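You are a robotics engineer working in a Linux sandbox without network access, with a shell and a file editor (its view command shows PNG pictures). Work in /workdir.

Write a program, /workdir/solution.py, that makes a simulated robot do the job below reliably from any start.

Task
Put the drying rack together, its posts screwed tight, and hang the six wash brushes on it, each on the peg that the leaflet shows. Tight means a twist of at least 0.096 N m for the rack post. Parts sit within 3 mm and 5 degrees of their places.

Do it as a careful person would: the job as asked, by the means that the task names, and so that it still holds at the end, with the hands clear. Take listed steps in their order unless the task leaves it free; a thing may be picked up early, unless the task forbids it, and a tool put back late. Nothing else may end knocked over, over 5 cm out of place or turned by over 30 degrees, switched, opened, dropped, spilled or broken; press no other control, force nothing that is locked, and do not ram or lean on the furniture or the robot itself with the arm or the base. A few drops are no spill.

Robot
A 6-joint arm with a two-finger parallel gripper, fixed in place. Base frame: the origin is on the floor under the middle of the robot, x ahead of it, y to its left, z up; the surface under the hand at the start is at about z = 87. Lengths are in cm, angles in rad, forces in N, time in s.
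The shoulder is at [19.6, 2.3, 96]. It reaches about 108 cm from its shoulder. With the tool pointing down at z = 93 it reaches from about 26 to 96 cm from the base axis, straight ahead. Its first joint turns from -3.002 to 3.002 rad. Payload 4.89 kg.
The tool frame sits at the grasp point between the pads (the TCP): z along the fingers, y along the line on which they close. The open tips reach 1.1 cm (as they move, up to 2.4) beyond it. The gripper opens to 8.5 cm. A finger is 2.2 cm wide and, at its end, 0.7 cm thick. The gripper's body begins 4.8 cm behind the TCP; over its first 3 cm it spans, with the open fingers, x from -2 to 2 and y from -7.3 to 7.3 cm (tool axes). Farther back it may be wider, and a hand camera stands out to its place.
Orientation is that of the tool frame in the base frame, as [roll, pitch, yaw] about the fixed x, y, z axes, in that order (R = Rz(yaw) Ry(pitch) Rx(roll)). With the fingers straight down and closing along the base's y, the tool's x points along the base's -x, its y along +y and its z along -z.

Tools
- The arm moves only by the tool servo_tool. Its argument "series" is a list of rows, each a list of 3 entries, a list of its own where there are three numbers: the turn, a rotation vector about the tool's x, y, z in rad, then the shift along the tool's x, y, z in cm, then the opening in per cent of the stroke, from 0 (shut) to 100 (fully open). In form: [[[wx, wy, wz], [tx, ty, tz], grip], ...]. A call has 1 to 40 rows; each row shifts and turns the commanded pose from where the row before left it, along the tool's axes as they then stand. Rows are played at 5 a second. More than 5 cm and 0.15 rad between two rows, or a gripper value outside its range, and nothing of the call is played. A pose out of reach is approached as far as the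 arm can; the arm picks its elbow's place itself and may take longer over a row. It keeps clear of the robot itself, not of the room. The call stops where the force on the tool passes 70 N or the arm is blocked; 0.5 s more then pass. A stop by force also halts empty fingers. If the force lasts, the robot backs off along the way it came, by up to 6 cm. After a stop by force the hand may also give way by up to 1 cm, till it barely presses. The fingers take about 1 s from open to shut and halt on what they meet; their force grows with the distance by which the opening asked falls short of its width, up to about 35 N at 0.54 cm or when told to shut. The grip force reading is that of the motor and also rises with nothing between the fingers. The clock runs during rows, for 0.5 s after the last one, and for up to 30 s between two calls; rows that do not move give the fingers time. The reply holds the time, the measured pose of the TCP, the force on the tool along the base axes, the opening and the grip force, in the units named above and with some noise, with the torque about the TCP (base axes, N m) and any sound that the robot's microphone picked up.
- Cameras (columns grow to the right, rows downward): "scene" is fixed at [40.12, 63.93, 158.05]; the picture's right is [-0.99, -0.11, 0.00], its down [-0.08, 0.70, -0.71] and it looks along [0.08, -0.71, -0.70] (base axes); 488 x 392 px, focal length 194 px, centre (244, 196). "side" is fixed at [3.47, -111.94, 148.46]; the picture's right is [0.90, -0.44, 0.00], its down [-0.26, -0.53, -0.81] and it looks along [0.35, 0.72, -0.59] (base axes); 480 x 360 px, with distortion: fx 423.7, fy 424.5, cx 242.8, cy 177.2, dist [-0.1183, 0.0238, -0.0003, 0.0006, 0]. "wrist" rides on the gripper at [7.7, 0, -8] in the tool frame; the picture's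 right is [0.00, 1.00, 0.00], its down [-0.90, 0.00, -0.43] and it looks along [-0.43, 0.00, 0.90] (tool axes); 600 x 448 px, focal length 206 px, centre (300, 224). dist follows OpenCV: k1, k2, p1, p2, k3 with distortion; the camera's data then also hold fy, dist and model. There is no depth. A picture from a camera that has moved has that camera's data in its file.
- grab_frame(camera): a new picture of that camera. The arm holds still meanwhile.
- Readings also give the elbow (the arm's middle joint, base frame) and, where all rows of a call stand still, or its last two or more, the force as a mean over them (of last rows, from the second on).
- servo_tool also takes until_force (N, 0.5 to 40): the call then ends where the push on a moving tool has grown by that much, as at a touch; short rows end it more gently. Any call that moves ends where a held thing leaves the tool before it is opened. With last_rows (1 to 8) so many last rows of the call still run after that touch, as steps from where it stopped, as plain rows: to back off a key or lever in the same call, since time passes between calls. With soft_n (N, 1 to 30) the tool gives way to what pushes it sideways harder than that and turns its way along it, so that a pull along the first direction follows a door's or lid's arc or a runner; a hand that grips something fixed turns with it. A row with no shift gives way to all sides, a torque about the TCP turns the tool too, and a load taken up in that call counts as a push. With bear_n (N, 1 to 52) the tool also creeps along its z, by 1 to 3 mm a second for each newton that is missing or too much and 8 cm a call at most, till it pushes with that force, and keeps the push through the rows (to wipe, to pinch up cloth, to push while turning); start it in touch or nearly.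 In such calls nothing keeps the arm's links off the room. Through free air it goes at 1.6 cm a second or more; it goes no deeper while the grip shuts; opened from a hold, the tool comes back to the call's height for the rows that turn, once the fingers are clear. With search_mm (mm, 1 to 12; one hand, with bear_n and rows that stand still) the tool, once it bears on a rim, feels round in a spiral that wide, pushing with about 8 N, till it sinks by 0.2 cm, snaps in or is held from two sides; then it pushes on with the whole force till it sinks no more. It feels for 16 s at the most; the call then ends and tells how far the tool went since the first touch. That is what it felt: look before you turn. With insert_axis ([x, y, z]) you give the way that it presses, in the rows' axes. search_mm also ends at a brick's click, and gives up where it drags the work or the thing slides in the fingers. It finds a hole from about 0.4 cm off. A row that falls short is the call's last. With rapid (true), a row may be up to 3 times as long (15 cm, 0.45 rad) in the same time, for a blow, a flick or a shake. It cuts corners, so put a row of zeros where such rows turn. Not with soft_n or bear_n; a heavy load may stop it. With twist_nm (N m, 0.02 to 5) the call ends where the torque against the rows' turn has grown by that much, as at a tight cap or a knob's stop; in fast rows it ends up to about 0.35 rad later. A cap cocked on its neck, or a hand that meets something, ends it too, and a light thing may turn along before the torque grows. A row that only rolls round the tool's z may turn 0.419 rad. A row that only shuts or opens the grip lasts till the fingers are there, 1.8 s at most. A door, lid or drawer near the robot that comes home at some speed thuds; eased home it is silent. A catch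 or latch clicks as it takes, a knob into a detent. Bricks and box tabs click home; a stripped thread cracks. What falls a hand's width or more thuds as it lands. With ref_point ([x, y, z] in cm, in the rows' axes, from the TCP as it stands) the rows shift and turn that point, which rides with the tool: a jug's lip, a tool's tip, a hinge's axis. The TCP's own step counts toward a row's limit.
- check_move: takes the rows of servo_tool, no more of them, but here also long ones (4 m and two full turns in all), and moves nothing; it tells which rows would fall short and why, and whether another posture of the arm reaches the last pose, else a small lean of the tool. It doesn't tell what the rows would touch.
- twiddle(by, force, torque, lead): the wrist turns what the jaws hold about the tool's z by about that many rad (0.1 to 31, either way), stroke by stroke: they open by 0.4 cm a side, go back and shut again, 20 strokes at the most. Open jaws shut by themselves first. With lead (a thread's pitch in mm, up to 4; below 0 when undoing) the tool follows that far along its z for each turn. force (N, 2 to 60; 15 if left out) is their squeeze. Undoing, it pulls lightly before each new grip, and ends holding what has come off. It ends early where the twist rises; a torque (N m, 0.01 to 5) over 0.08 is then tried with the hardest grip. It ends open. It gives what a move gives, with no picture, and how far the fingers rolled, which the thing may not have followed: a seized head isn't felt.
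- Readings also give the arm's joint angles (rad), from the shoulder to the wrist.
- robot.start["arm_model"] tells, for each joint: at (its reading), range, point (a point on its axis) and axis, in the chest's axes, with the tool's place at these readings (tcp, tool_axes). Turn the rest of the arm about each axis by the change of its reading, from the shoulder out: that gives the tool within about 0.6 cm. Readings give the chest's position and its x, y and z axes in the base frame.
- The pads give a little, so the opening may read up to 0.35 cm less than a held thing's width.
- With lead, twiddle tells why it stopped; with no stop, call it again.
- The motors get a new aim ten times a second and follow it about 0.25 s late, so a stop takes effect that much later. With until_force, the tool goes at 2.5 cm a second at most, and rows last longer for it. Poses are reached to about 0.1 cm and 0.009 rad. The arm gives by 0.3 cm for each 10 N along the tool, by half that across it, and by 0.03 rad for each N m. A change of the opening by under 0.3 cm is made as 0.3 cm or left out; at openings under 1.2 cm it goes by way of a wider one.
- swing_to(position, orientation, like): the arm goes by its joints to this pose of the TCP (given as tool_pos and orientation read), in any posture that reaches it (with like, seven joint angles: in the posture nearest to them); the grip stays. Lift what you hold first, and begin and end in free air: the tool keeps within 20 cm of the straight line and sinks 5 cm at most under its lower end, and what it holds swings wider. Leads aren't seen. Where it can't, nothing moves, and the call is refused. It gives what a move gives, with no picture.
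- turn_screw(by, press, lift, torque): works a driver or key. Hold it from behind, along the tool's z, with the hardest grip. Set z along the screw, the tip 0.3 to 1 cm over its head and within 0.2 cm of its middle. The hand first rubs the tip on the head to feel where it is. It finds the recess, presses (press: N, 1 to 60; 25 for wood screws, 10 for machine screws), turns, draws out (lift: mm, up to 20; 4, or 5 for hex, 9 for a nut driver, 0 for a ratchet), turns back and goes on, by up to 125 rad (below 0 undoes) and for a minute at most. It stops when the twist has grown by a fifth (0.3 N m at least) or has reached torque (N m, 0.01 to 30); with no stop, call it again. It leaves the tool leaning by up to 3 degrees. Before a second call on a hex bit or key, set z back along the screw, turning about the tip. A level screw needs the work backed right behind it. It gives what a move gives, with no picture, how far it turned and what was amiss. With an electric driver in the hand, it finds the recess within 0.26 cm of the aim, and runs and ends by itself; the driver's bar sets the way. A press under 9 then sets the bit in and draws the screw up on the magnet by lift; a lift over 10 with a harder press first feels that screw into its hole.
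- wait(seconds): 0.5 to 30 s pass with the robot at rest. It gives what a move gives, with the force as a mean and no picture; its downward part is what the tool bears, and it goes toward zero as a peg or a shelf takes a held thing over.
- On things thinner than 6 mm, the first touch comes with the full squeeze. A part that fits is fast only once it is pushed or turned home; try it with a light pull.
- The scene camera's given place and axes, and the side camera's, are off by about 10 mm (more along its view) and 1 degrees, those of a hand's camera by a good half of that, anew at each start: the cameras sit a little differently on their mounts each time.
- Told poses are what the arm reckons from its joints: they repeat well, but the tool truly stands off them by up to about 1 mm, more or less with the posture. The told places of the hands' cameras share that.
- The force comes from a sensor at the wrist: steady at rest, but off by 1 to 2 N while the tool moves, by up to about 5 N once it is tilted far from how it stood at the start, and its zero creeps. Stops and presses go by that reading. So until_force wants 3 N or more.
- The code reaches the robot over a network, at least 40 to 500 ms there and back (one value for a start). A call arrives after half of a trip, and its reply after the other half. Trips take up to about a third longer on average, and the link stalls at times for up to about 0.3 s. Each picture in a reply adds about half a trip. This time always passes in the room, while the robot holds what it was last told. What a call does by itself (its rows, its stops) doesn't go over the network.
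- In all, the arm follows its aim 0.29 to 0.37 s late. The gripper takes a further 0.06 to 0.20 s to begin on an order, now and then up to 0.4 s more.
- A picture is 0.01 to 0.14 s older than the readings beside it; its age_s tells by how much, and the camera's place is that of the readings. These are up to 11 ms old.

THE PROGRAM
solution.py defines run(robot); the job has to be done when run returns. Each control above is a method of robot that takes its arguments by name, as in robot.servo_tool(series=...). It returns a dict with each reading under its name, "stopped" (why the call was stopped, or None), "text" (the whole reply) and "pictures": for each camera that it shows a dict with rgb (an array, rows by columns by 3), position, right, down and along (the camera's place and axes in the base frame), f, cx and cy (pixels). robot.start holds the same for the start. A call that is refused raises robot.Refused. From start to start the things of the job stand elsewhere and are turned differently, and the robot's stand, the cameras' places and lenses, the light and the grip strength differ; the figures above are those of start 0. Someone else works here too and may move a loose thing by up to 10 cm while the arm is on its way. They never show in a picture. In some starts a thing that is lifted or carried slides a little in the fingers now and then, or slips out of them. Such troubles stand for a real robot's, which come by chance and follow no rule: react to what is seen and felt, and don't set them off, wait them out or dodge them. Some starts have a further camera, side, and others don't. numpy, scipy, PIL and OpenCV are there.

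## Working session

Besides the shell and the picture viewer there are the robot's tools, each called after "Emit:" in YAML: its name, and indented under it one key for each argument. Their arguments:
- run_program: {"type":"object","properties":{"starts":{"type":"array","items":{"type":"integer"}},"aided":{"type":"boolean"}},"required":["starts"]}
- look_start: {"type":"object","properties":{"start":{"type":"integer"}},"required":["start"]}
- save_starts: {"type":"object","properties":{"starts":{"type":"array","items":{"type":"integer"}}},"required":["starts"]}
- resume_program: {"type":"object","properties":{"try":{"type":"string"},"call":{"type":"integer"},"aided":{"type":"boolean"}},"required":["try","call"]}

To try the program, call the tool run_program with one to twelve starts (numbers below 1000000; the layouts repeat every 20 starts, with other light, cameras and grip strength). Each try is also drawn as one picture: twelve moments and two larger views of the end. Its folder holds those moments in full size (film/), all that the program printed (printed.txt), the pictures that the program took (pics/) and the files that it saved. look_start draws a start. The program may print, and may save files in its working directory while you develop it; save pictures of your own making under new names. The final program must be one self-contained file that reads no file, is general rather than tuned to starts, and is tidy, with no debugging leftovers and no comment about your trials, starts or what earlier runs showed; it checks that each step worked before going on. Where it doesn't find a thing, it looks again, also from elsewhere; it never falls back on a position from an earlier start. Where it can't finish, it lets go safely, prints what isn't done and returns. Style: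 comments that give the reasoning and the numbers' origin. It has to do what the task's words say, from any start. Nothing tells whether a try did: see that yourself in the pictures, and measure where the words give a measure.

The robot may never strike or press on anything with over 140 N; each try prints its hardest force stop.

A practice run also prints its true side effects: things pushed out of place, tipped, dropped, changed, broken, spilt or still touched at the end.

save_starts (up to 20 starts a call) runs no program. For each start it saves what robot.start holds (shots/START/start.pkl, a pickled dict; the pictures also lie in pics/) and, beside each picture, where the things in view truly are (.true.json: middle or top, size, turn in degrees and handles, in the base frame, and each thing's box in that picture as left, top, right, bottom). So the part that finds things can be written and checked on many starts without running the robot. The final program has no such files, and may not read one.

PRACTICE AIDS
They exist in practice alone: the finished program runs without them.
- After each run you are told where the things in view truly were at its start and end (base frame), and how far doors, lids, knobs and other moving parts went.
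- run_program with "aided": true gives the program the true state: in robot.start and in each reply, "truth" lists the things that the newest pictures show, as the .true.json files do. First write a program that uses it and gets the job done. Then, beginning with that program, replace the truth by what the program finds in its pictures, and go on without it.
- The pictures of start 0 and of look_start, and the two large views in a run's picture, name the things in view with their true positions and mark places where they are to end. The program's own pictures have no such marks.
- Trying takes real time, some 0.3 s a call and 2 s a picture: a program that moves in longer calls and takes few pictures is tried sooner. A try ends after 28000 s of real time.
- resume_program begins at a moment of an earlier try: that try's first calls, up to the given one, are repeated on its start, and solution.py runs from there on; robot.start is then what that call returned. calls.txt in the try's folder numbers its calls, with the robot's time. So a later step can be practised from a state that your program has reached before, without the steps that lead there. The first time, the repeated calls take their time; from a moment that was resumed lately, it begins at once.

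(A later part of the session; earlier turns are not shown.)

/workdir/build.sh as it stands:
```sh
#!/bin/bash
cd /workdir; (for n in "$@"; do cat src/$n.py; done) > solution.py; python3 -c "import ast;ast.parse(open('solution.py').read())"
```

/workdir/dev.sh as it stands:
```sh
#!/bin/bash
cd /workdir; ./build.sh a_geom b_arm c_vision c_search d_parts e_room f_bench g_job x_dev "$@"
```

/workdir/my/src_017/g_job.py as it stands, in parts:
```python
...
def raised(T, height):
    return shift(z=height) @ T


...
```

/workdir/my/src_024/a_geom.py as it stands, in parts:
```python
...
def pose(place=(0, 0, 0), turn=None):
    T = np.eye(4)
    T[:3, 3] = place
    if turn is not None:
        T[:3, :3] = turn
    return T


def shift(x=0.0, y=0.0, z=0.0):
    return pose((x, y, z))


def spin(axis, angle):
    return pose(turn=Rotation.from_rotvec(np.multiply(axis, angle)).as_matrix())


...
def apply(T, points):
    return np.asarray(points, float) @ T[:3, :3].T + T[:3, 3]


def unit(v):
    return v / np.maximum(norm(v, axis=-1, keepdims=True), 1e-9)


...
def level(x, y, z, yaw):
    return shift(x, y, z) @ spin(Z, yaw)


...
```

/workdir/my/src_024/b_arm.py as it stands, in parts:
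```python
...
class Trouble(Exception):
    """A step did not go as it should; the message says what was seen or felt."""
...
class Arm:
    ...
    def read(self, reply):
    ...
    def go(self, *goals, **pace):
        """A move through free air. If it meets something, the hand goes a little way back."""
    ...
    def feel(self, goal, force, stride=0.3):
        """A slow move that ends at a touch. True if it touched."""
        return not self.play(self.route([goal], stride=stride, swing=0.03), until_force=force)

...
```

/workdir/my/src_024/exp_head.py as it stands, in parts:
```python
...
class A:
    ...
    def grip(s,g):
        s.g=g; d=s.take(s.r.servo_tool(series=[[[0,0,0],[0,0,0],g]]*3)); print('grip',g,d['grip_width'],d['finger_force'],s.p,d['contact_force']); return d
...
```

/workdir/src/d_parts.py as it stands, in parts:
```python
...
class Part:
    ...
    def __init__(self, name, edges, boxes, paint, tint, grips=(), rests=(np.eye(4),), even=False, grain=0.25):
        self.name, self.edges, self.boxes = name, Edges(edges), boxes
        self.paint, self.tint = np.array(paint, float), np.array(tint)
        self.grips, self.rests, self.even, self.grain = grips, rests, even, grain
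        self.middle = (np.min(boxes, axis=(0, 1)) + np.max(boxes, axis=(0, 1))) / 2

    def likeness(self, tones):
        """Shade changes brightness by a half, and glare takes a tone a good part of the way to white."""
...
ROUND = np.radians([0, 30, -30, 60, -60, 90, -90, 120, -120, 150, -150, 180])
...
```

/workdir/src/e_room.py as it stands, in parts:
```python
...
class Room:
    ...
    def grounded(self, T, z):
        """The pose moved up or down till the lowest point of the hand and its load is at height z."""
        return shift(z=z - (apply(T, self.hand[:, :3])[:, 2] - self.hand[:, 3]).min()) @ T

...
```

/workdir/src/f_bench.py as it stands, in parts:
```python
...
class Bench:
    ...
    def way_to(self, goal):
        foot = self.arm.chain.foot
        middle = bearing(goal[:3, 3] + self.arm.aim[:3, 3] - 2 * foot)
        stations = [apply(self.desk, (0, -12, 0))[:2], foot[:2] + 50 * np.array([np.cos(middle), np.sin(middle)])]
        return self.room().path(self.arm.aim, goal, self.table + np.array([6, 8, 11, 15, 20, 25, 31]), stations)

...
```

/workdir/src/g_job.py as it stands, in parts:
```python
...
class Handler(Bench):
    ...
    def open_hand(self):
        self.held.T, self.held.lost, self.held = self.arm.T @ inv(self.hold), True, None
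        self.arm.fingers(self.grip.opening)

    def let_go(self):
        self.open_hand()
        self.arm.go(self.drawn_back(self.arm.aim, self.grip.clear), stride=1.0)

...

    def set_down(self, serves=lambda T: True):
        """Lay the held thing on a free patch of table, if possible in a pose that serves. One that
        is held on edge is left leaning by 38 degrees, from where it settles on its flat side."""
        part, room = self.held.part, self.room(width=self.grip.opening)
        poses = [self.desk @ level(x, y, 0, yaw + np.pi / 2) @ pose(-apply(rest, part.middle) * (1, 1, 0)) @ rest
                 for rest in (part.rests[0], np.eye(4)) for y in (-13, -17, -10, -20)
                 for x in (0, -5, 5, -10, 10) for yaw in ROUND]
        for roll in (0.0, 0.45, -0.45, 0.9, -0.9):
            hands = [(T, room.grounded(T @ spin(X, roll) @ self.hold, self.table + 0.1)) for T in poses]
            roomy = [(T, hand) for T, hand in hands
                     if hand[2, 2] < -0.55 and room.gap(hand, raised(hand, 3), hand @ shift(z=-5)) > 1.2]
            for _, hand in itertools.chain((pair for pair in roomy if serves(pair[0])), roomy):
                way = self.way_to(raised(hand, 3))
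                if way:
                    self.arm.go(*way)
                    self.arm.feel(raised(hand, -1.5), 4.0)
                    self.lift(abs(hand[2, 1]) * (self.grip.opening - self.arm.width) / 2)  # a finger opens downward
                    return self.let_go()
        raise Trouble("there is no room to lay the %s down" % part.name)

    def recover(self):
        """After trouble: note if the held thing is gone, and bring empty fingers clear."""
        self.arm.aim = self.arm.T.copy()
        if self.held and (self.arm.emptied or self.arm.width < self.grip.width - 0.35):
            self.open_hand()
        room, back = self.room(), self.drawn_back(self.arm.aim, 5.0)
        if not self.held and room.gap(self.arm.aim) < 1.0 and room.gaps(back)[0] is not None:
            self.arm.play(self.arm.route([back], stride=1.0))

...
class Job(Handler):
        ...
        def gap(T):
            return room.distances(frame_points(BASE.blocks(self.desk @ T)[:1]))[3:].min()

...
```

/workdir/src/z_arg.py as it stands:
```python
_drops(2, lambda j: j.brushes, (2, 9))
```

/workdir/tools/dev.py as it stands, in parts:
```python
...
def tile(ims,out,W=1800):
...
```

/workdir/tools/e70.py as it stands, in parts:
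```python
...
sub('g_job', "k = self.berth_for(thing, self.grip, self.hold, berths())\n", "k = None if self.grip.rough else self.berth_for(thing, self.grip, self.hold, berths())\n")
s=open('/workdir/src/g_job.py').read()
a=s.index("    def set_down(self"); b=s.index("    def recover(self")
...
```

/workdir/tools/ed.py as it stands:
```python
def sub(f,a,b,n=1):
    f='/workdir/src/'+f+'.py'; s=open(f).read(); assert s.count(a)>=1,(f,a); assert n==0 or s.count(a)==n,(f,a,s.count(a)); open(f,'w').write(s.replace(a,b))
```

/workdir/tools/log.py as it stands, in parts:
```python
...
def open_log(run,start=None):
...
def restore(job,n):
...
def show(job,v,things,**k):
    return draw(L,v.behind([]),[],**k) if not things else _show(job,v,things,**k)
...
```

```bash
cd /workdir/tools && python3 - <<'EOF'
from ed import sub
s=open('/workdir/src/g_job.py').read()
a=s.index("    def set_down(self"); b=s.index("    def recover(self")
s=s[:a]+'''    def set_down(self, serves=lambda T: True):
        """Lay the held thing on a free patch of table, if possible in a pose that serves."""
        part, rough, room = self.held.part, self.grip.rough, self.room(width=self.grip.opening)
        poses = [self.desk @ level(x, y, 0, yaw + np.pi / 2) @ pose(-apply(rest, part.middle) * (1, 1, 0)) @ rest
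                 for rest in (part.rests[0], np.eye(4)) for y in (-13, -17, -10, -20)
                 for x in (0, -5, 5, -10, 10) for yaw in ROUND]
        rolled = spin(X, np.arctan2(*self.held.T[2, 1:3]) if rough else 0.0)  # the fingers stay upright
        hands = [(T, room.grounded(T @ rolled @ self.hold, self.table + 0.1)) for T in poses]
        roomy = [(T, hand) for T, hand in hands if hand[2, 2] < -0.6
                 and room.gap(hand, raised(hand, 3), hand @ shift(z=-5)) > (3.0 if rough else 1.2)]
        for _, hand in itertools.chain((pair for pair in roomy if serves(pair[0])), roomy):
            way = self.way_to(raised(hand, 3))
            if way:
                self.arm.go(*way)
                self.arm.feel(raised(hand, -1.5), 4.0)
                return self.ease_over() if rough and self.arm.width < part.height + 0.3 else self.let_go()
        raise Trouble("there is no room to lay the %s down" % part.name)

    def ease_over(self):
        """Let go of a thing that stands on edge, and tip it onto its flat side with one finger.
        That finger rises as it pushes, or the thing would only slide along."""
        thing = self.held
        self.open_hand()
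        start = self.room().grounded(self.arm.aim, self.table + thing.part.height + 0.15)
        push = (self.grip.opening / 2 + thing.part.height + 0.3) * (0.4 * Z - unit(thing.T[:3, 2] * (1, 1, 0)))
        self.arm.go(start, pose(push) @ start, pose(push + 4 * Z) @ start, stride=0.4)

'''+s[b:]
open('/workdir/src/g_job.py','w').write(s)
sub('d_parts', "np.max(boxes, axis=(0, 1))) / 2\n", "np.max(boxes, axis=(0, 1))) / 2\n        self.height = np.ptp(boxes, axis=(0, 1))[2]\n")
EOF
cd ..; head -3 runs/030_start302/calls.txt; wc -l runs/030_start302/calls.txt; sed -n 333,340p runs/030_start302/calls.txt
```

```text
1 3.6 s servo_tool
2 3.7 s grab_frame
3 8.0 s servo_tool
706 runs/030_start302/calls.txt
333 945.6 s servo_tool
334 948.6 s servo_tool
335 950.2 s servo_tool
336 952.4 s servo_tool
337 959.2 s servo_tool
338 959.4 s grab_frame
339 963.4 s servo_tool
340 963.6 s grab_frame
```

```bash
cd /workdir && python3 tools/mkresume.py 030_start302 206 && ./dev.sh z_res y12
```

```text
(no output)
```

Emit:
resume_program:
  try: "030_start302"
  call: 336
  aided: true

```text
start 302: the program ran to its end; ended at 1063 s after 48 calls; force stops 0; side effects: none; picture: runs/031_start302/film.png
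truly, at the start (base frame, cm): drying rack base middle [54.7, -66.8, 88.6], turned -96.0 degrees; drip dish middle [43.3, -60.8, 87.8], turned -103.0 degrees; drip dish middle [44.8, -73.7, 87.8], turned -92.0 degrees; peg rail middle [32.8, -66.8, 87.8], turned -89.0 degrees; red wash brush middle [36.2, -38.0, 88.5], turned -102.0 degrees; yellow wash brush middle [39.0, -26.0, 88.5], turned -102.0 degrees; green wash brush middle [35.0, -46.2, 88.5], turned -102.0 degrees; blue wash brush middle [38.5, -30.1, 88.5], turned -102.0 degrees; white wash brush middle [36.2, -42.2, 88.5], turned -102.0 degrees; black wash brush middle [38.1, -34.2, 88.5], turned -102.0 degrees; rack post middle [55.0, -39.7, 97.6], turned -117.0 degrees; rack post middle [52.2, -45.4, 97.6], turned -117.0 degrees; brush rest middle [37.8, -36.3, 87.6], turned -102.0 degrees
truly, at the end (base frame, cm): drying rack base middle [47.5, -63.0, 88.6], turned -96.0 degrees; drip dish middle [46.3, -57.1, 89.1], turned -96.0 degrees; drip dish middle [45.2, -68.5, 89.1], turned -96.0 degrees; peg rail middle [48.4, -63.0, 106.6], turned -96.0 degrees; red wash brush middle [48.4, -53.5, 99.6], turned 85.0 degrees; yellow wash brush middle [48.0, -57.3, 99.8], turned -94.0 degrees; green wash brush middle [47.5, -61.1, 100.0], turned -97.0 degrees; blue wash brush middle [47.3, -64.8, 100.2], turned -98.0 degrees; white wash brush middle [46.8, -68.7, 100.4], turned -96.0 degrees; black wash brush middle [46.2, -72.4, 100.6], turned -95.0 degrees; rack post middle [50.7, -55.7, 98.4], turned 61.0 degrees; rack post middle [49.2, -70.8, 98.4], turned 63.0 degrees; post holder middle [53.6, -42.5, 88.1], turned -116.0 degrees; brush rest middle [37.8, -36.3, 87.6], turned -102.0 degrees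; drying rack leaflet middle [72.3, -66.5, 100.3], turned -90.0 degrees; lid middle [67.0, -34.0, 103.7], turned -180.0 degrees
truly, parts that move: art cupboard drawer slides from 0 (shut) to 445 (open) mm: 0 at the start, 0 to 0 on the way, 0 at the end
00.065]
      fit white brush v[13] s0.76 l0.80 n159 step [ 0.103  0.019 -0.054 -0.008  0.001  0.008] mid [ 46.692 -68.683 100.524]
      fit white brush v[14] s0.69 l0.69 n260 step [ 0.055  0.053 -0.213  0.037  0.011  0.005] mid [ 46.802 -68.639 100.481]
      fit black brush v[13] s0.80 l0.34 n189 step [-0.125  0.046 -0.219 -0.004  0.011  0.005] mid [ 46.354 -72.436 100.516]
      fit black brush v[14] s0.73 l0.33 n241 step [-0.192 -0.183 -0.326  0.032  0.015  0.007] mid [ 46.419 -72.685 100.454]
missing ['base', 'holder']
                                                                                                                                                                                                                                                                                                                                                                                                                                                                                                                                                                                                                                                                                                                                                                                                                                                                                                                                                                                                                                                                                                                                                                                                                                                                                                                                                                                                                                                                                                                                                                                                                                                                          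                                                                                                                                                                                                                                                                                                  
#19 black brush: the black brush has to be taken another way
cpu 16
```

```bash
cd /workdir && grep -v "fit " runs/031_start302/printed.txt | sed -n 13,50p | cut -c1-150
```

```text
== black brush #0 cpu 1
    #1 servo t959 30  [38.33, -34.2, 112.48] F [0.1, 0.7, -0.5] w 2.69  
    #2 view 0
    #3 servo t964 15  [39.82, -32.09, 112.48] F [-0.5, 0.7, 0.1] w 2.69  
    #4 view 1
      spot black brush cpu 3.4 [[ 47.4 -37.3  89.4] s0.77 l0.71 n396] [[ 47.4 -37.3  89.4] s0.76 l0.71 n396] [[ 40.6 -36.4  89. ] s0.58 l0.70 n441]
    #5 servo t971 15  [41.44, -36.77, 103.09] F [-0.8, 2.1, 0.0] w 2.69  
    #6 view 2
    #7 servo t975 15  [41.58, -36.12, 103.06] F [-0.4, -0.1, -0.4] w 2.69  
    #8 view 3
    #9 servo t978 2  [41.57, -36.15, 103.16] F [-0.6, 0.0, -0.2] w 1.88  
    #10 servo t982 16  [41.68, -36.48, 96.05] F [0.2, 0.3, 0.6] w 1.88  
    #11 view 4
    #12 servo t984 3  [41.59, -36.49, 95.02] F [-0.2, 0.5, 0.3] w 1.88  
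    #13 servo t987 10 {'until_force': 6.0} [41.61, -36.51, 91.07] F [-0.6, 0.7, 0.4] w 1.88  
    #14 servo t988 2  [41.61, -36.51, 91.07] F [-0.4, 0.7, 0.7] w 0.67  
    #15 servo t990 4  [41.62, -36.51, 93.14] F [0.0, 0.3, -0.2] w 0.67  
    #16 servo t994 11  [34.89, -64.67, 92.91] F [0.1, 0.8, 0.1] w 0.67  
    #17 servo t997 16 {'until_force': 4.0} [34.84, -64.69, 89.98] F [-0.3, 0.1, 1.7] w 0.67 stopped in row 12: the force on the tool changed by as muc
    #18 servo t999 2  [34.85, -64.69, 89.98] F [-0.9, 0.2, 1.0] w 1.93  
    #19 servo t1003 18  [33.28, -63.54, 95.09] F [-0.4, -0.1, 0.0] w 1.93  
black brush: the black brush has to be taken another way
    #20 servo t1007 17  [33.04, -64.43, 112.51] F [0.0, 0.9, -0.5] w 1.93  
    #21 view 5
    #22 servo t1012 15  [35.24, -63.06, 112.48] F [-1.2, -0.1, -0.2] w 1.93  
    #23 view 6
      spot black brush cpu 2.8 [[ 37.5 -59.6  87.5] s0.77 l0.75 n301] [[ 37.5 -59.6  87.5] s0.77 l0.75 n298] [[ 32.9 -66.1  87. ] s0.47 l0.75 n338]
    #24 servo t1019 15  [33.85, -64.29, 101.53] F [-0.2, 2.0, 0.2] w 1.93  
    #25 view 7
    #26 servo t1023 15  [34.16, -63.81, 101.5] F [-0.7, -0.2, 0.1] w 1.93  
    #27 view 8
    #28 servo t1026 2  [34.15, -63.81, 101.5] F [-0.8, -0.2, 0.0] w 2.77  
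    #29 servo t1027 4  [36.42, -61.24, 94.38] F [-0.8, -0.1, 0.5] w 2.72  
    #30 view 9
    #31 servo t1029 3  [36.12, -61.64, 93.5] F [-1.1, -0.1, -0.1] w 2.72  
    #32 servo t1032 9 {'until_force': 6.0} [35.36, -62.72, 89.67] F [-1.3, -0.3, 0.3] w 2.72  
    #33 servo t1033 2  [35.36, -62.72, 89.68] F [-1.3, -0.2, 0.3] w 1.37  
    #34 servo t1035 4  [35.37, -62.67, 91.65] F [-1.4, -0.2, -0.3] w 1.37  
```

```bash
cd /workdir && echo "_drops(3, lambda j: j.dishes + j.posts + [j.rail] + j.brushes, (2, 9))" > src/z_arg.py && python3 tools/mkresume.py 024_start304 30 && ./dev.sh z_res y10 z_arg
```

```text
(no output)
```

Emit:
resume_program:
  try: "024_start304"
  call: 30
  aided: true

```text
start 304: the program ran to its end; ended at 641 s after 297 calls; force stops 0; side effects: none; picture: runs/032_start304/film.png
truly, at the start (base frame, cm): drying rack base middle [47.4, -58.2, 88.6], turned -85.0 degrees; drip dish middle [37.1, -51.6, 87.8], turned -91.0 degrees; drip dish middle [36.5, -64.7, 87.8], turned -98.0 degrees; peg rail middle [26.8, -62.0, 87.8], turned -97.0 degrees; red wash brush middle [33.2, -29.7, 88.5], turned -80.0 degrees; yellow wash brush middle [31.3, -17.6, 88.5], turned -80.0 degrees; green wash brush middle [34.9, -37.7, 88.5], turned -80.0 degrees; blue wash brush middle [32.4, -21.5, 88.5], turned -80.0 degrees; white wash brush middle [34.6, -33.6, 88.5], turned -80.0 degrees; black wash brush middle [33.5, -25.5, 88.5], turned -80.0 degrees; rack post middle [50.1, -23.7, 97.6], turned -106.0 degrees; rack post middle [48.4, -29.9, 97.6], turned -106.0 degrees; brush rest middle [34.0, -27.5, 87.6], turned -80.0 degrees; lid middle [62.0, -24.0, 103.7], turned -180.0 degrees; post holder middle [49.3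, -26.8, 88.1], turned -106.0 degrees
truly, at the end (base frame, cm): drying rack base middle [47.4, -58.2, 88.6], turned -85.0 degrees; drip dish middle [38.8, -55.0, 87.8], turned -89.0 degrees; drip dish middle [45.2, -52.6, 89.1], turned -85.0 degrees; peg rail middle [26.8, -62.0, 87.8], turned -97.0 degrees; red wash brush middle [33.2, -29.7, 88.5], turned -80.0 degrees; yellow wash brush middle [31.3, -17.6, 88.5], turned -80.0 degrees; green wash brush middle [34.9, -37.7, 88.5], turned -80.0 degrees; blue wash brush middle [32.4, -21.5, 88.5], turned -80.0 degrees; white wash brush middle [34.6, -33.6, 88.5], turned -80.0 degrees; black wash brush middle [33.5, -25.5, 88.5], turned -80.0 degrees; rack post middle [50.1, -23.7, 97.6], turned -106.0 degrees; rack post middle [48.4, -29.9, 97.6], turned -106.0 degrees; drying rack leaflet middle [66.4, -57.1, 100.3], turned -92.0 degrees; dropper middle [40.0, -78.0, 87.7], turned -160.0 degrees; brush rest middle [34.0, -27.5, 87.6], turned -80.0 degrees; lid middle [62.0, -24.0, 103.7], turned -180.0 degrees
truly, parts that move: art cupboard drawer slides from 0 (shut) to 445 (open) mm: 0 at the start, 0 to 0 on the way, 0 at the end
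                                                                                                                                                                            
#10 left dish: TEST DROP row 1 at [-5.8 -1.8  3.7]
  found dish [-5.8 -2.3  2.5] [ 0.21 -0.01 -3.12]
#42 right dish: TEST DROP row 2 at [ 3.1 -6.9  4.1]
  found dish [-3.9 -8.3  0.8] [-0.    0.    3.08]
#56 right dish: the fingers met something 0.6 cm before the dish
  found dish [-3.9 -8.3  0.8] [0.   0.   3.08]
#69 right dish: the fingers met something 0.6 cm before the dish
  found dish [-3.9 -8.3  0.9] [0.   0.   3.08]
#82 right dish: the fingers met something 0.5 cm before the dish
  found dish [-3.9 -8.3  0.8] [-0.    0.    3.08]
#95 right dish: the fingers met something 0.6 cm before the dish
  found dish [-3.9 -8.3  0.8] [-0.    0.    3.08]
#108 right dish: the fingers met something 0.6 cm before the dish
  found dish [-3.9 -8.3  0.8] [0.   0.   3.08]
#121 right dish: the fingers met something 0.7 cm before the dish
  found dish [-3.9 -8.3  0.8] [-0.    0.    3.08]
#134 right dish: the fingers met something 0.6 cm before the dish
  found dish [-3.9 -8.3  0.8] [-0.    0.    3.08]
#147 right dish: the fingers met something 0.5 cm before the dish
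  found dish [-3.9 -8.3  0.8] [0.   0.   3.08]
#160 right dish: the fingers met something 0.6 cm before the dish
  found dish [-3.9 -8.3  0.8] [0.   0.   3.08]
#176 right dish: the fingers met something 0.6 cm before the dish
  found dish [-3.9 -8.3  0.8] [-0.    0.    3.08]
#189 right dish: the fingers met something 0.6 cm before the dish
  found dish [-3.9 -8.3  0.9] [0.   0.   3.08]
#202 right dish: the fingers met something 0.5 cm before the dish
  found dish [-3.9 -8.3  0.8] [0.   0.   3.08]
#215 right dish: the fingers met something 0.6 cm before the dish
  found dish [-3.9 -8.3  0.8] [0.   0.   3.08]
#228 right dish: the fingers met something 0.5 cm before the dish
  found dish [-3.9 -8.3  0.8] [0.   0.   3.08]
#241 right dish: the fingers met something 0.5 cm before the dish
  found dish [-3.9 -8.3  0.8] [ 0.   -0.    3.08]
#254 right dish: the fingers met something 0.6 cm before the dish
  found dish [-3.9 -8.3  0.8] [0.   0.   3.08]
#267 right dish: the fingers met something 0.6 cm before the dish
  found dish [-3.9 -8.3  0.8] [-0.    0.    3.08]
#280 right dish: the fingers met something 0.6 cm before the dish
  found dish [-3.9 -8.3  0.8] [0.   0.   3.08]
#293 right dish: the fingers met something 0.6 cm before the dish
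cpu 54
```

```bash
cd /workdir && awk '/^== right dish/,/#82 /' runs/032_start304/printed.txt | cut -c1-150 | head -90 | grep -v "fit [rhbpwgy]"; cat > tools/t66.py <<'EOF'
from log import *
job=open_log('032_start304'); ims=[]
for n,g in enumerate(job.G):
    if 35<g['call']<57:
        print(n,g['call'],[t for t in g['truth'] if 'dish' in t['name']])
        v=restore(job,n); ims.append(show(job,v,[job.dishes[1]],k=3,pad=40))
tile(ims,'/workdir/my/s.png',1500)
EOF
cd tools; python3 t66.py
```

```text
== right dish #35 cpu 5
    #36 servo t124 5  [37.05, -51.73, 95.08] F [-0.2, 0.1, -0.3] w 5.4  
    #37 view 10
      fit dish v[10] s0.79 l0.91 n227 step [ 0.016 -0.03   0.     0.     0.    -0.006] mid [ 37.064 -51.649  87.848]
    #38 servo t126 3  [37.05, -51.73, 94.07] F [-0.2, 0.0, 0.0] w 5.4  
    #39 servo t128 10 {'until_force': 6.0} [37.12, -51.7, 90.16] F [-0.1, 0.0, -0.1] w 5.4  
    #40 servo t130 2  [37.13, -51.7, 90.09] F [-0.3, 0.2, 0.1] w 3.99  
    #41 servo t131 4  [37.12, -51.68, 92.13] F [-0.3, 0.0, -1.1] w 3.99  
    #42 servo t133 5  [40.78, -61.96, 93.31] F [-0.3, 0.5, -0.5] w 4.53  
right dish: TEST DROP row 2 at [ 3.1 -6.9  4.1]
    #43 servo t135 2  [40.78, -61.97, 93.34] F [-0.4, 0.3, -0.5] w 5.4  
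    #44 servo t137 7  [40.81, -61.96, 98.32] F [-0.5, 0.2, -0.3] w 5.4  
    #45 servo t140 12  [40.04, -61.34, 111.69] F [-0.1, -0.2, -0.1] w 5.4  
    #46 view 11
    #47 servo t144 15  [41.42, -61.3, 111.71] F [-0.2, 0.1, -0.3] w 5.4  
    #48 view 12
      fit dish v[11, 12] s0.24 l0.53 n490 step [ 0.255 -0.418 -0.415 -0.003 -0.022  0.017] mid [ 41.109 -61.658  90.653]
      fit dish v[11, 12] s0.25 l0.52 n433 step [ 0.53  -0.478 -0.469 -0.04  -0.029  0.017] mid [ 41.121 -61.387  90.597]
      spot dish cpu 3.3 [[ 38.7 -55.1  87. ] s0.87 l0.93 n377] [[ 38.7 -55.1  87. ] s0.87 l0.93 n377] [[ 39.1 -55.1  89.7] s0.52 l0.81 n444]
    #49 servo t151 15  [39.35, -54.82, 101.28] F [-0.2, -0.1, 0.0] w 5.4  
    #50 view 13
    #51 servo t155 15  [39.05, -55.69, 101.29] F [-0.2, 0.0, -0.5] w 5.4  
    #52 view 14
      fit dish v[11, 12, 13, 14] s0.82 l0.92 n956 step [ 0.025 -0.03  -0.061 -0.013 -0.008  0.001] mid [ 38.733 -55.056  87.809]
      fit dish v[13, 14] s0.79 l0.91 n567 step [ 0.006 -0.006 -0.005 -0.002  0.     0.   ] mid [ 38.737 -55.05   87.804]
      fit dish v[11, 12, 13, 14] s0.82 l0.92 n956 step [ 0.026 -0.031 -0.06  -0.013 -0.009  0.001] mid [ 38.733 -55.056  87.809]
      fit dish v[13, 14] s0.79 l0.91 n569 step [ 0.005 -0.006 -0.005 -0.002  0.     0.   ] mid [ 38.737 -55.051  87.804]
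      fit dish v[11, 12, 13, 14] s0.38 l0.66 n889 step [-0.058  0.718 -0.101 -0.041  0.001 -0.085] mid [ 39.916 -55.136  90.416]
      fit dish v[13, 14] s0.37 l0.59 n466 step [-0.003 -0.016 -0.004  0.001 -0.003 -0.01 ] mid [ 39.911 -55.142  90.399]
      fit dish v[13, 14] s0.79 l0.92 n571 step [-0.003  0.     0.001 -0.     0.     0.   ] mid [ 38.737 -55.053  87.805]
      fit dish v[11, 12] s0.87 l0.93 n390 step [-0.012  0.011  0.     0.     0.    -0.001] mid [ 38.725 -55.065  87.805]
    #53 servo t160 10  [38.9, -63.51, 93.77] F [0.2, -0.7, -0.2] w 5.4  
    #54 view 15
      fit dish v[15] s0.93 l0.57 n201 step [-0.04 -0.01  0.    0.   -0.   -0.  ] mid [ 38.747 -55.093  87.805]
    #55 servo t161 2  [38.92, -62.9, 93.05] F [0.1, -0.9, -0.2] w 5.4  
    #56 servo t164 9 {'until_force': 6.0} [38.84, -60.65, 90.47] F [-0.3, -1.2, 0.1] w 5.4 stopped in row 9: the force on the tool changed by as much 
right dish: the fingers met something 0.6 cm before the dish
    #57 servo t166 6  [38.87, -63.88, 94.28] F [0.1, -0.6, -0.6] w 5.4  
    #58 servo t169 14  [38.04, -54.36, 111.69] F [0.0, 0.1, -0.4] w 5.4  
    #59 view 16
    #60 servo t173 15  [39.46, -54.38, 111.7] F [-0.5, 0.2, -0.4] w 5.4  
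    #61 view 17
      fit dish v[16, 17] s0.74 l0.96 n392 step [-0.2   -0.186 -0.592 -0.024  0.003  0.   ] mid [ 38.916 -55.287  87.213]
      fit dish v[16, 17] s0.75 l0.96 n368 step [-0.197 -0.19  -0.587 -0.027  0.015 -0.001] mid [ 38.918 -55.275  87.217]
    #62 servo t177 15  [39.55, -55.01, 100.63] F [-0.3, 0.0, 0.1] w 5.4  
    #63 view 18
    #64 servo t181 15  [39.19, -55.86, 100.6] F [-0.3, 0.5, -0.3] w 5.4  
    #65 view 19
      fit dish v[16, 17, 18, 19] s0.75 l0.94 n1041 step [ 0.239  0.201  0.632  0.029 -0.003  0.002] mid [ 38.72  -55.053  87.839]
      fit dish v[18, 19] s0.80 l0.91 n578 step [ 0.    -0.003 -0.     0.002  0.001 -0.001] mid [ 38.724 -55.051  87.839]
      fit dish v[18, 19] s0.80 l0.91 n577 step [-0.001 -0.004  0.     0.     0.    -0.   ] mid [ 38.728 -55.052  87.839]
      fit dish v[16, 17] s0.67 l0.96 n445 step [-0.002  0.025  0.     0.    -0.     0.001] mid [ 38.703 -55.055  87.839]
    #66 servo t186 10  [38.88, -61.62, 93.83] F [0.2, -0.8, -0.3] w 5.4  
    #67 view 20
      fit dish v[20] s0.91 l0.58 n165 step [-0.07   0.003 -0.     0.     0.     0.002] mid [ 38.726 -55.122  87.839]
    #68 servo t187 2  [38.92, -61.02, 93.1] F [-0.2, -1.3, -0.1] w 5.4  
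    #69 servo t190 10 {'until_force': 6.0} [38.87, -58.82, 90.5] F [0.4, -0.8, 0.4] w 5.4 stopped in row 10: the force on the tool changed by as much 
right dish: the fingers met something 0.6 cm before the dish
    #70 servo t192 6  [38.87, -62.07, 94.31] F [0.1, -0.7, -0.5] w 5.4  
    #71 servo t195 14  [38.07, -54.46, 111.77] F [-0.5, 0.1, -0.7] w 5.4  
    #72 view 21
    #73 servo t199 15  [39.41, -54.44, 111.73] F [-0.2, 0.3, -0.4] w 5.4  
    #74 view 22
      fit dish v[21, 22] s0.68 l0.96 n476 step [ 0.085  0.024  0.08   0.01  -0.004 -0.002] mid [ 38.708 -55.04   87.919]
      fit dish v[21, 22] s0.69 l0.98 n368 step [ 0.024 -0.241 -0.543 -0.029 -0.    -0.004] mid [ 38.941 -55.093  87.296]
    #75 servo t203 15  [39.31, -54.81, 101.38] F [-0.2, 0.0, 0.0] w 5.4  
    #76 view 23
    #77 servo t207 15  [38.97, -55.66, 101.36] F [-0.1, 0.4, -0.4] w 5.4  
    #78 view 24
      fit dish v[21, 22, 23, 24] s0.74 l0.94 n1067 step [-0.025 -0.03  -0.059 -0.004  0.005  0.   ] mid [ 38.734 -55.061  87.86 ]
10 37 [{'name': 'drip dish', 'centre': [37.1, -51.6, 87.8], 'size': [11.0, 4.0, 1.7], 'yaw': -91.0, 'tilt': 0, 'foot_top_z': [87.0, 88.7]}, {'name': 'drip dish', 'centre': [45.2, -52.6, 89.1], 'size': [11.0, 4.0, 1.7], 'yaw': -85.0, 'tilt': 0, 'foot_top_z': [88.3, 90.0]}]
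11 46 [{'name': 'drip dish', 'centre': [38.8, -55.0, 87.8], 'size': [11.0, 4.0, 1.7], 'yaw': -89.0, 'tilt': 0, 'foot_top_z': [87.0, 88.7]}, {'name': 'drip dish', 'centre': [45.2, -52.6, 89.1], 'size': [11.0, 4.0, 1.7], 'yaw': -85.0, 'tilt': 0, 'foot_top_z': [88.3, 90.0]}]
12 48 [{'name': 'drip dish', 'centre': [38.8, -55.0, 87.8], 'size': [11.0, 4.0, 1.7], 'yaw': -89.0, 'tilt': 0, 'foot_top_z': [87.0, 88.7]}, {'name': 'drip dish', 'centre': [45.2, -52.6, 89.1], 'size': [11.0, 4.0, 1.7], 'yaw': -85.0, 'tilt': 0, 'foot_top_z': [88.3, 90.0]}]
13 50 [{'name': 'drip dish', 'centre': [38.8, -55.0, 87.8], 'size': [11.0, 4.0, 1.7], 'yaw': -89.0, 'tilt': 0, 'foot_top_z': [87.0, 88.7]}, {'name': 'drip dish', 'centre': [45.2, -52.6, 89.1], 'size': [11.0, 4.0, 1.7], 'yaw': -85.0, 'tilt': 0, 'foot_top_z': [88.3, 90.0]}]
14 52 [{'name': 'drip dish', 'centre': [38.8, -55.0, 87.8], 'size': [11.0, 4.0, 1.7], 'yaw': -89.0, 'tilt': 0, 'foot_top_z': [87.0, 88.7]}, {'name': 'drip dish', 'centre': [45.2, -52.6, 89.1], 'size': [11.0, 4.0, 1.7], 'yaw': -85.0, 'tilt': 0, 'foot_top_z': [88.3, 90.0]}]
15 54 [{'name': 'drip dish', 'centre': [38.8, -55.0, 87.8], 'size': [11.0, 4.0, 1.7], 'yaw': -89.0, 'tilt': 0, 'foot_top_z': [87.0, 88.7]}, {'name': 'drip dish', 'centre': [45.2, -52.6, 89.1], 'size': [11.0, 4.0, 1.7], 'yaw': -85.0, 'tilt': 0, 'foot_top_z': [88.3, 90.0]}]
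```

```bash
cd /workdir && wc -l src/*.py && ls runs | tail -20 && grep -n "def \|^class " src/g_job.py
```

```text
    86 src/a_geom.py
   179 src/b_arm.py
    84 src/c_search.py
   392 src/c_vision.py
   169 src/d_parts.py
   125 src/e_room.py
    35 src/exp_head.py
   394 src/f_bench.py
   510 src/g_job.py
    65 src/x_dev.py
    16 src/x_exp.py
    18 src/y1.py
    33 src/y10.py
    18 src/y11.py
     7 src/y12.py
    26 src/y2.py
    25 src/y3.py
    27 src/y4.py
    22 src/y5.py
    29 src/y6.py
    19 src/y7.py
    11 src/y8.py
     5 src/y9.py
     1 src/z_arg.py
    12 src/z_res.py
  2308 total
023_start16
023_start24
023_start25
023_start5
024_start300
024_start301
024_start302
024_start303
024_start304
024_start305
024_start306
024_start307
025_start301
026_start300
027_start300
028_start300
029_start300
030_start302
031_start302
032_start304
6:class Handler(Bench):
9:    def drawn_back(self, T, distance):
19:    def free_grips(self, thing, T, grips):
26:    def rough_grips(self, thing):
39:    def berth_for(self, thing, grip, hold, berths, reserve=0.0):
49:    def serving(self, thing, grips, berths):
54:    def take(self, thing, berths, grips=None):
86:    def shut_hand(self, thing, grip):
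96:    def lift(self, height):
99:    def open_hand(self):
103:    def let_go(self):
107:    def regard_held(self, view):
118:    def regard_host(self, host, views):
135:    def bring(self, thing, host, seats, stand_offs, lift, low_over=None):
139:        def berths():
173:    def offset(self, host, seat):
177:    def lower(self, seat, enough):
193:    def set_down(self, serves=lambda T: True):
211:    def ease_over(self):
220:    def recover(self):
229:    def empty_hand(self):
248:class Job(Handler):
249:    def know(self, thing):
255:    def seated(self, thing, place, slack):
262:    def confirm(self, thing, host, seat, views, slack, doubt=IN_PLANE):
274:    def shortfall(self, T):
281:    def workable(self, T):
284:        def grips(thing):
298:    def best_stand(self, sliding):
303:        def gap(T):
306:        def cost(T):
320:    def turn_base(self):
343:    def draw_base(self):
359:    def leave_base(self):
369:    def put_dish(self, k):
380:    def put_post(self, k):
398:    def screw(self, post, stud):
413:    def put_rail(self):
427:    def hang_brush(self, k):
449:    def leave_brush(self, brush, seat):
456:    def inspect(self):
470:    def attempt(self, name, step, *details):
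486:    def assemble(self):
497:    def work(self):
509:def run(robot):
```

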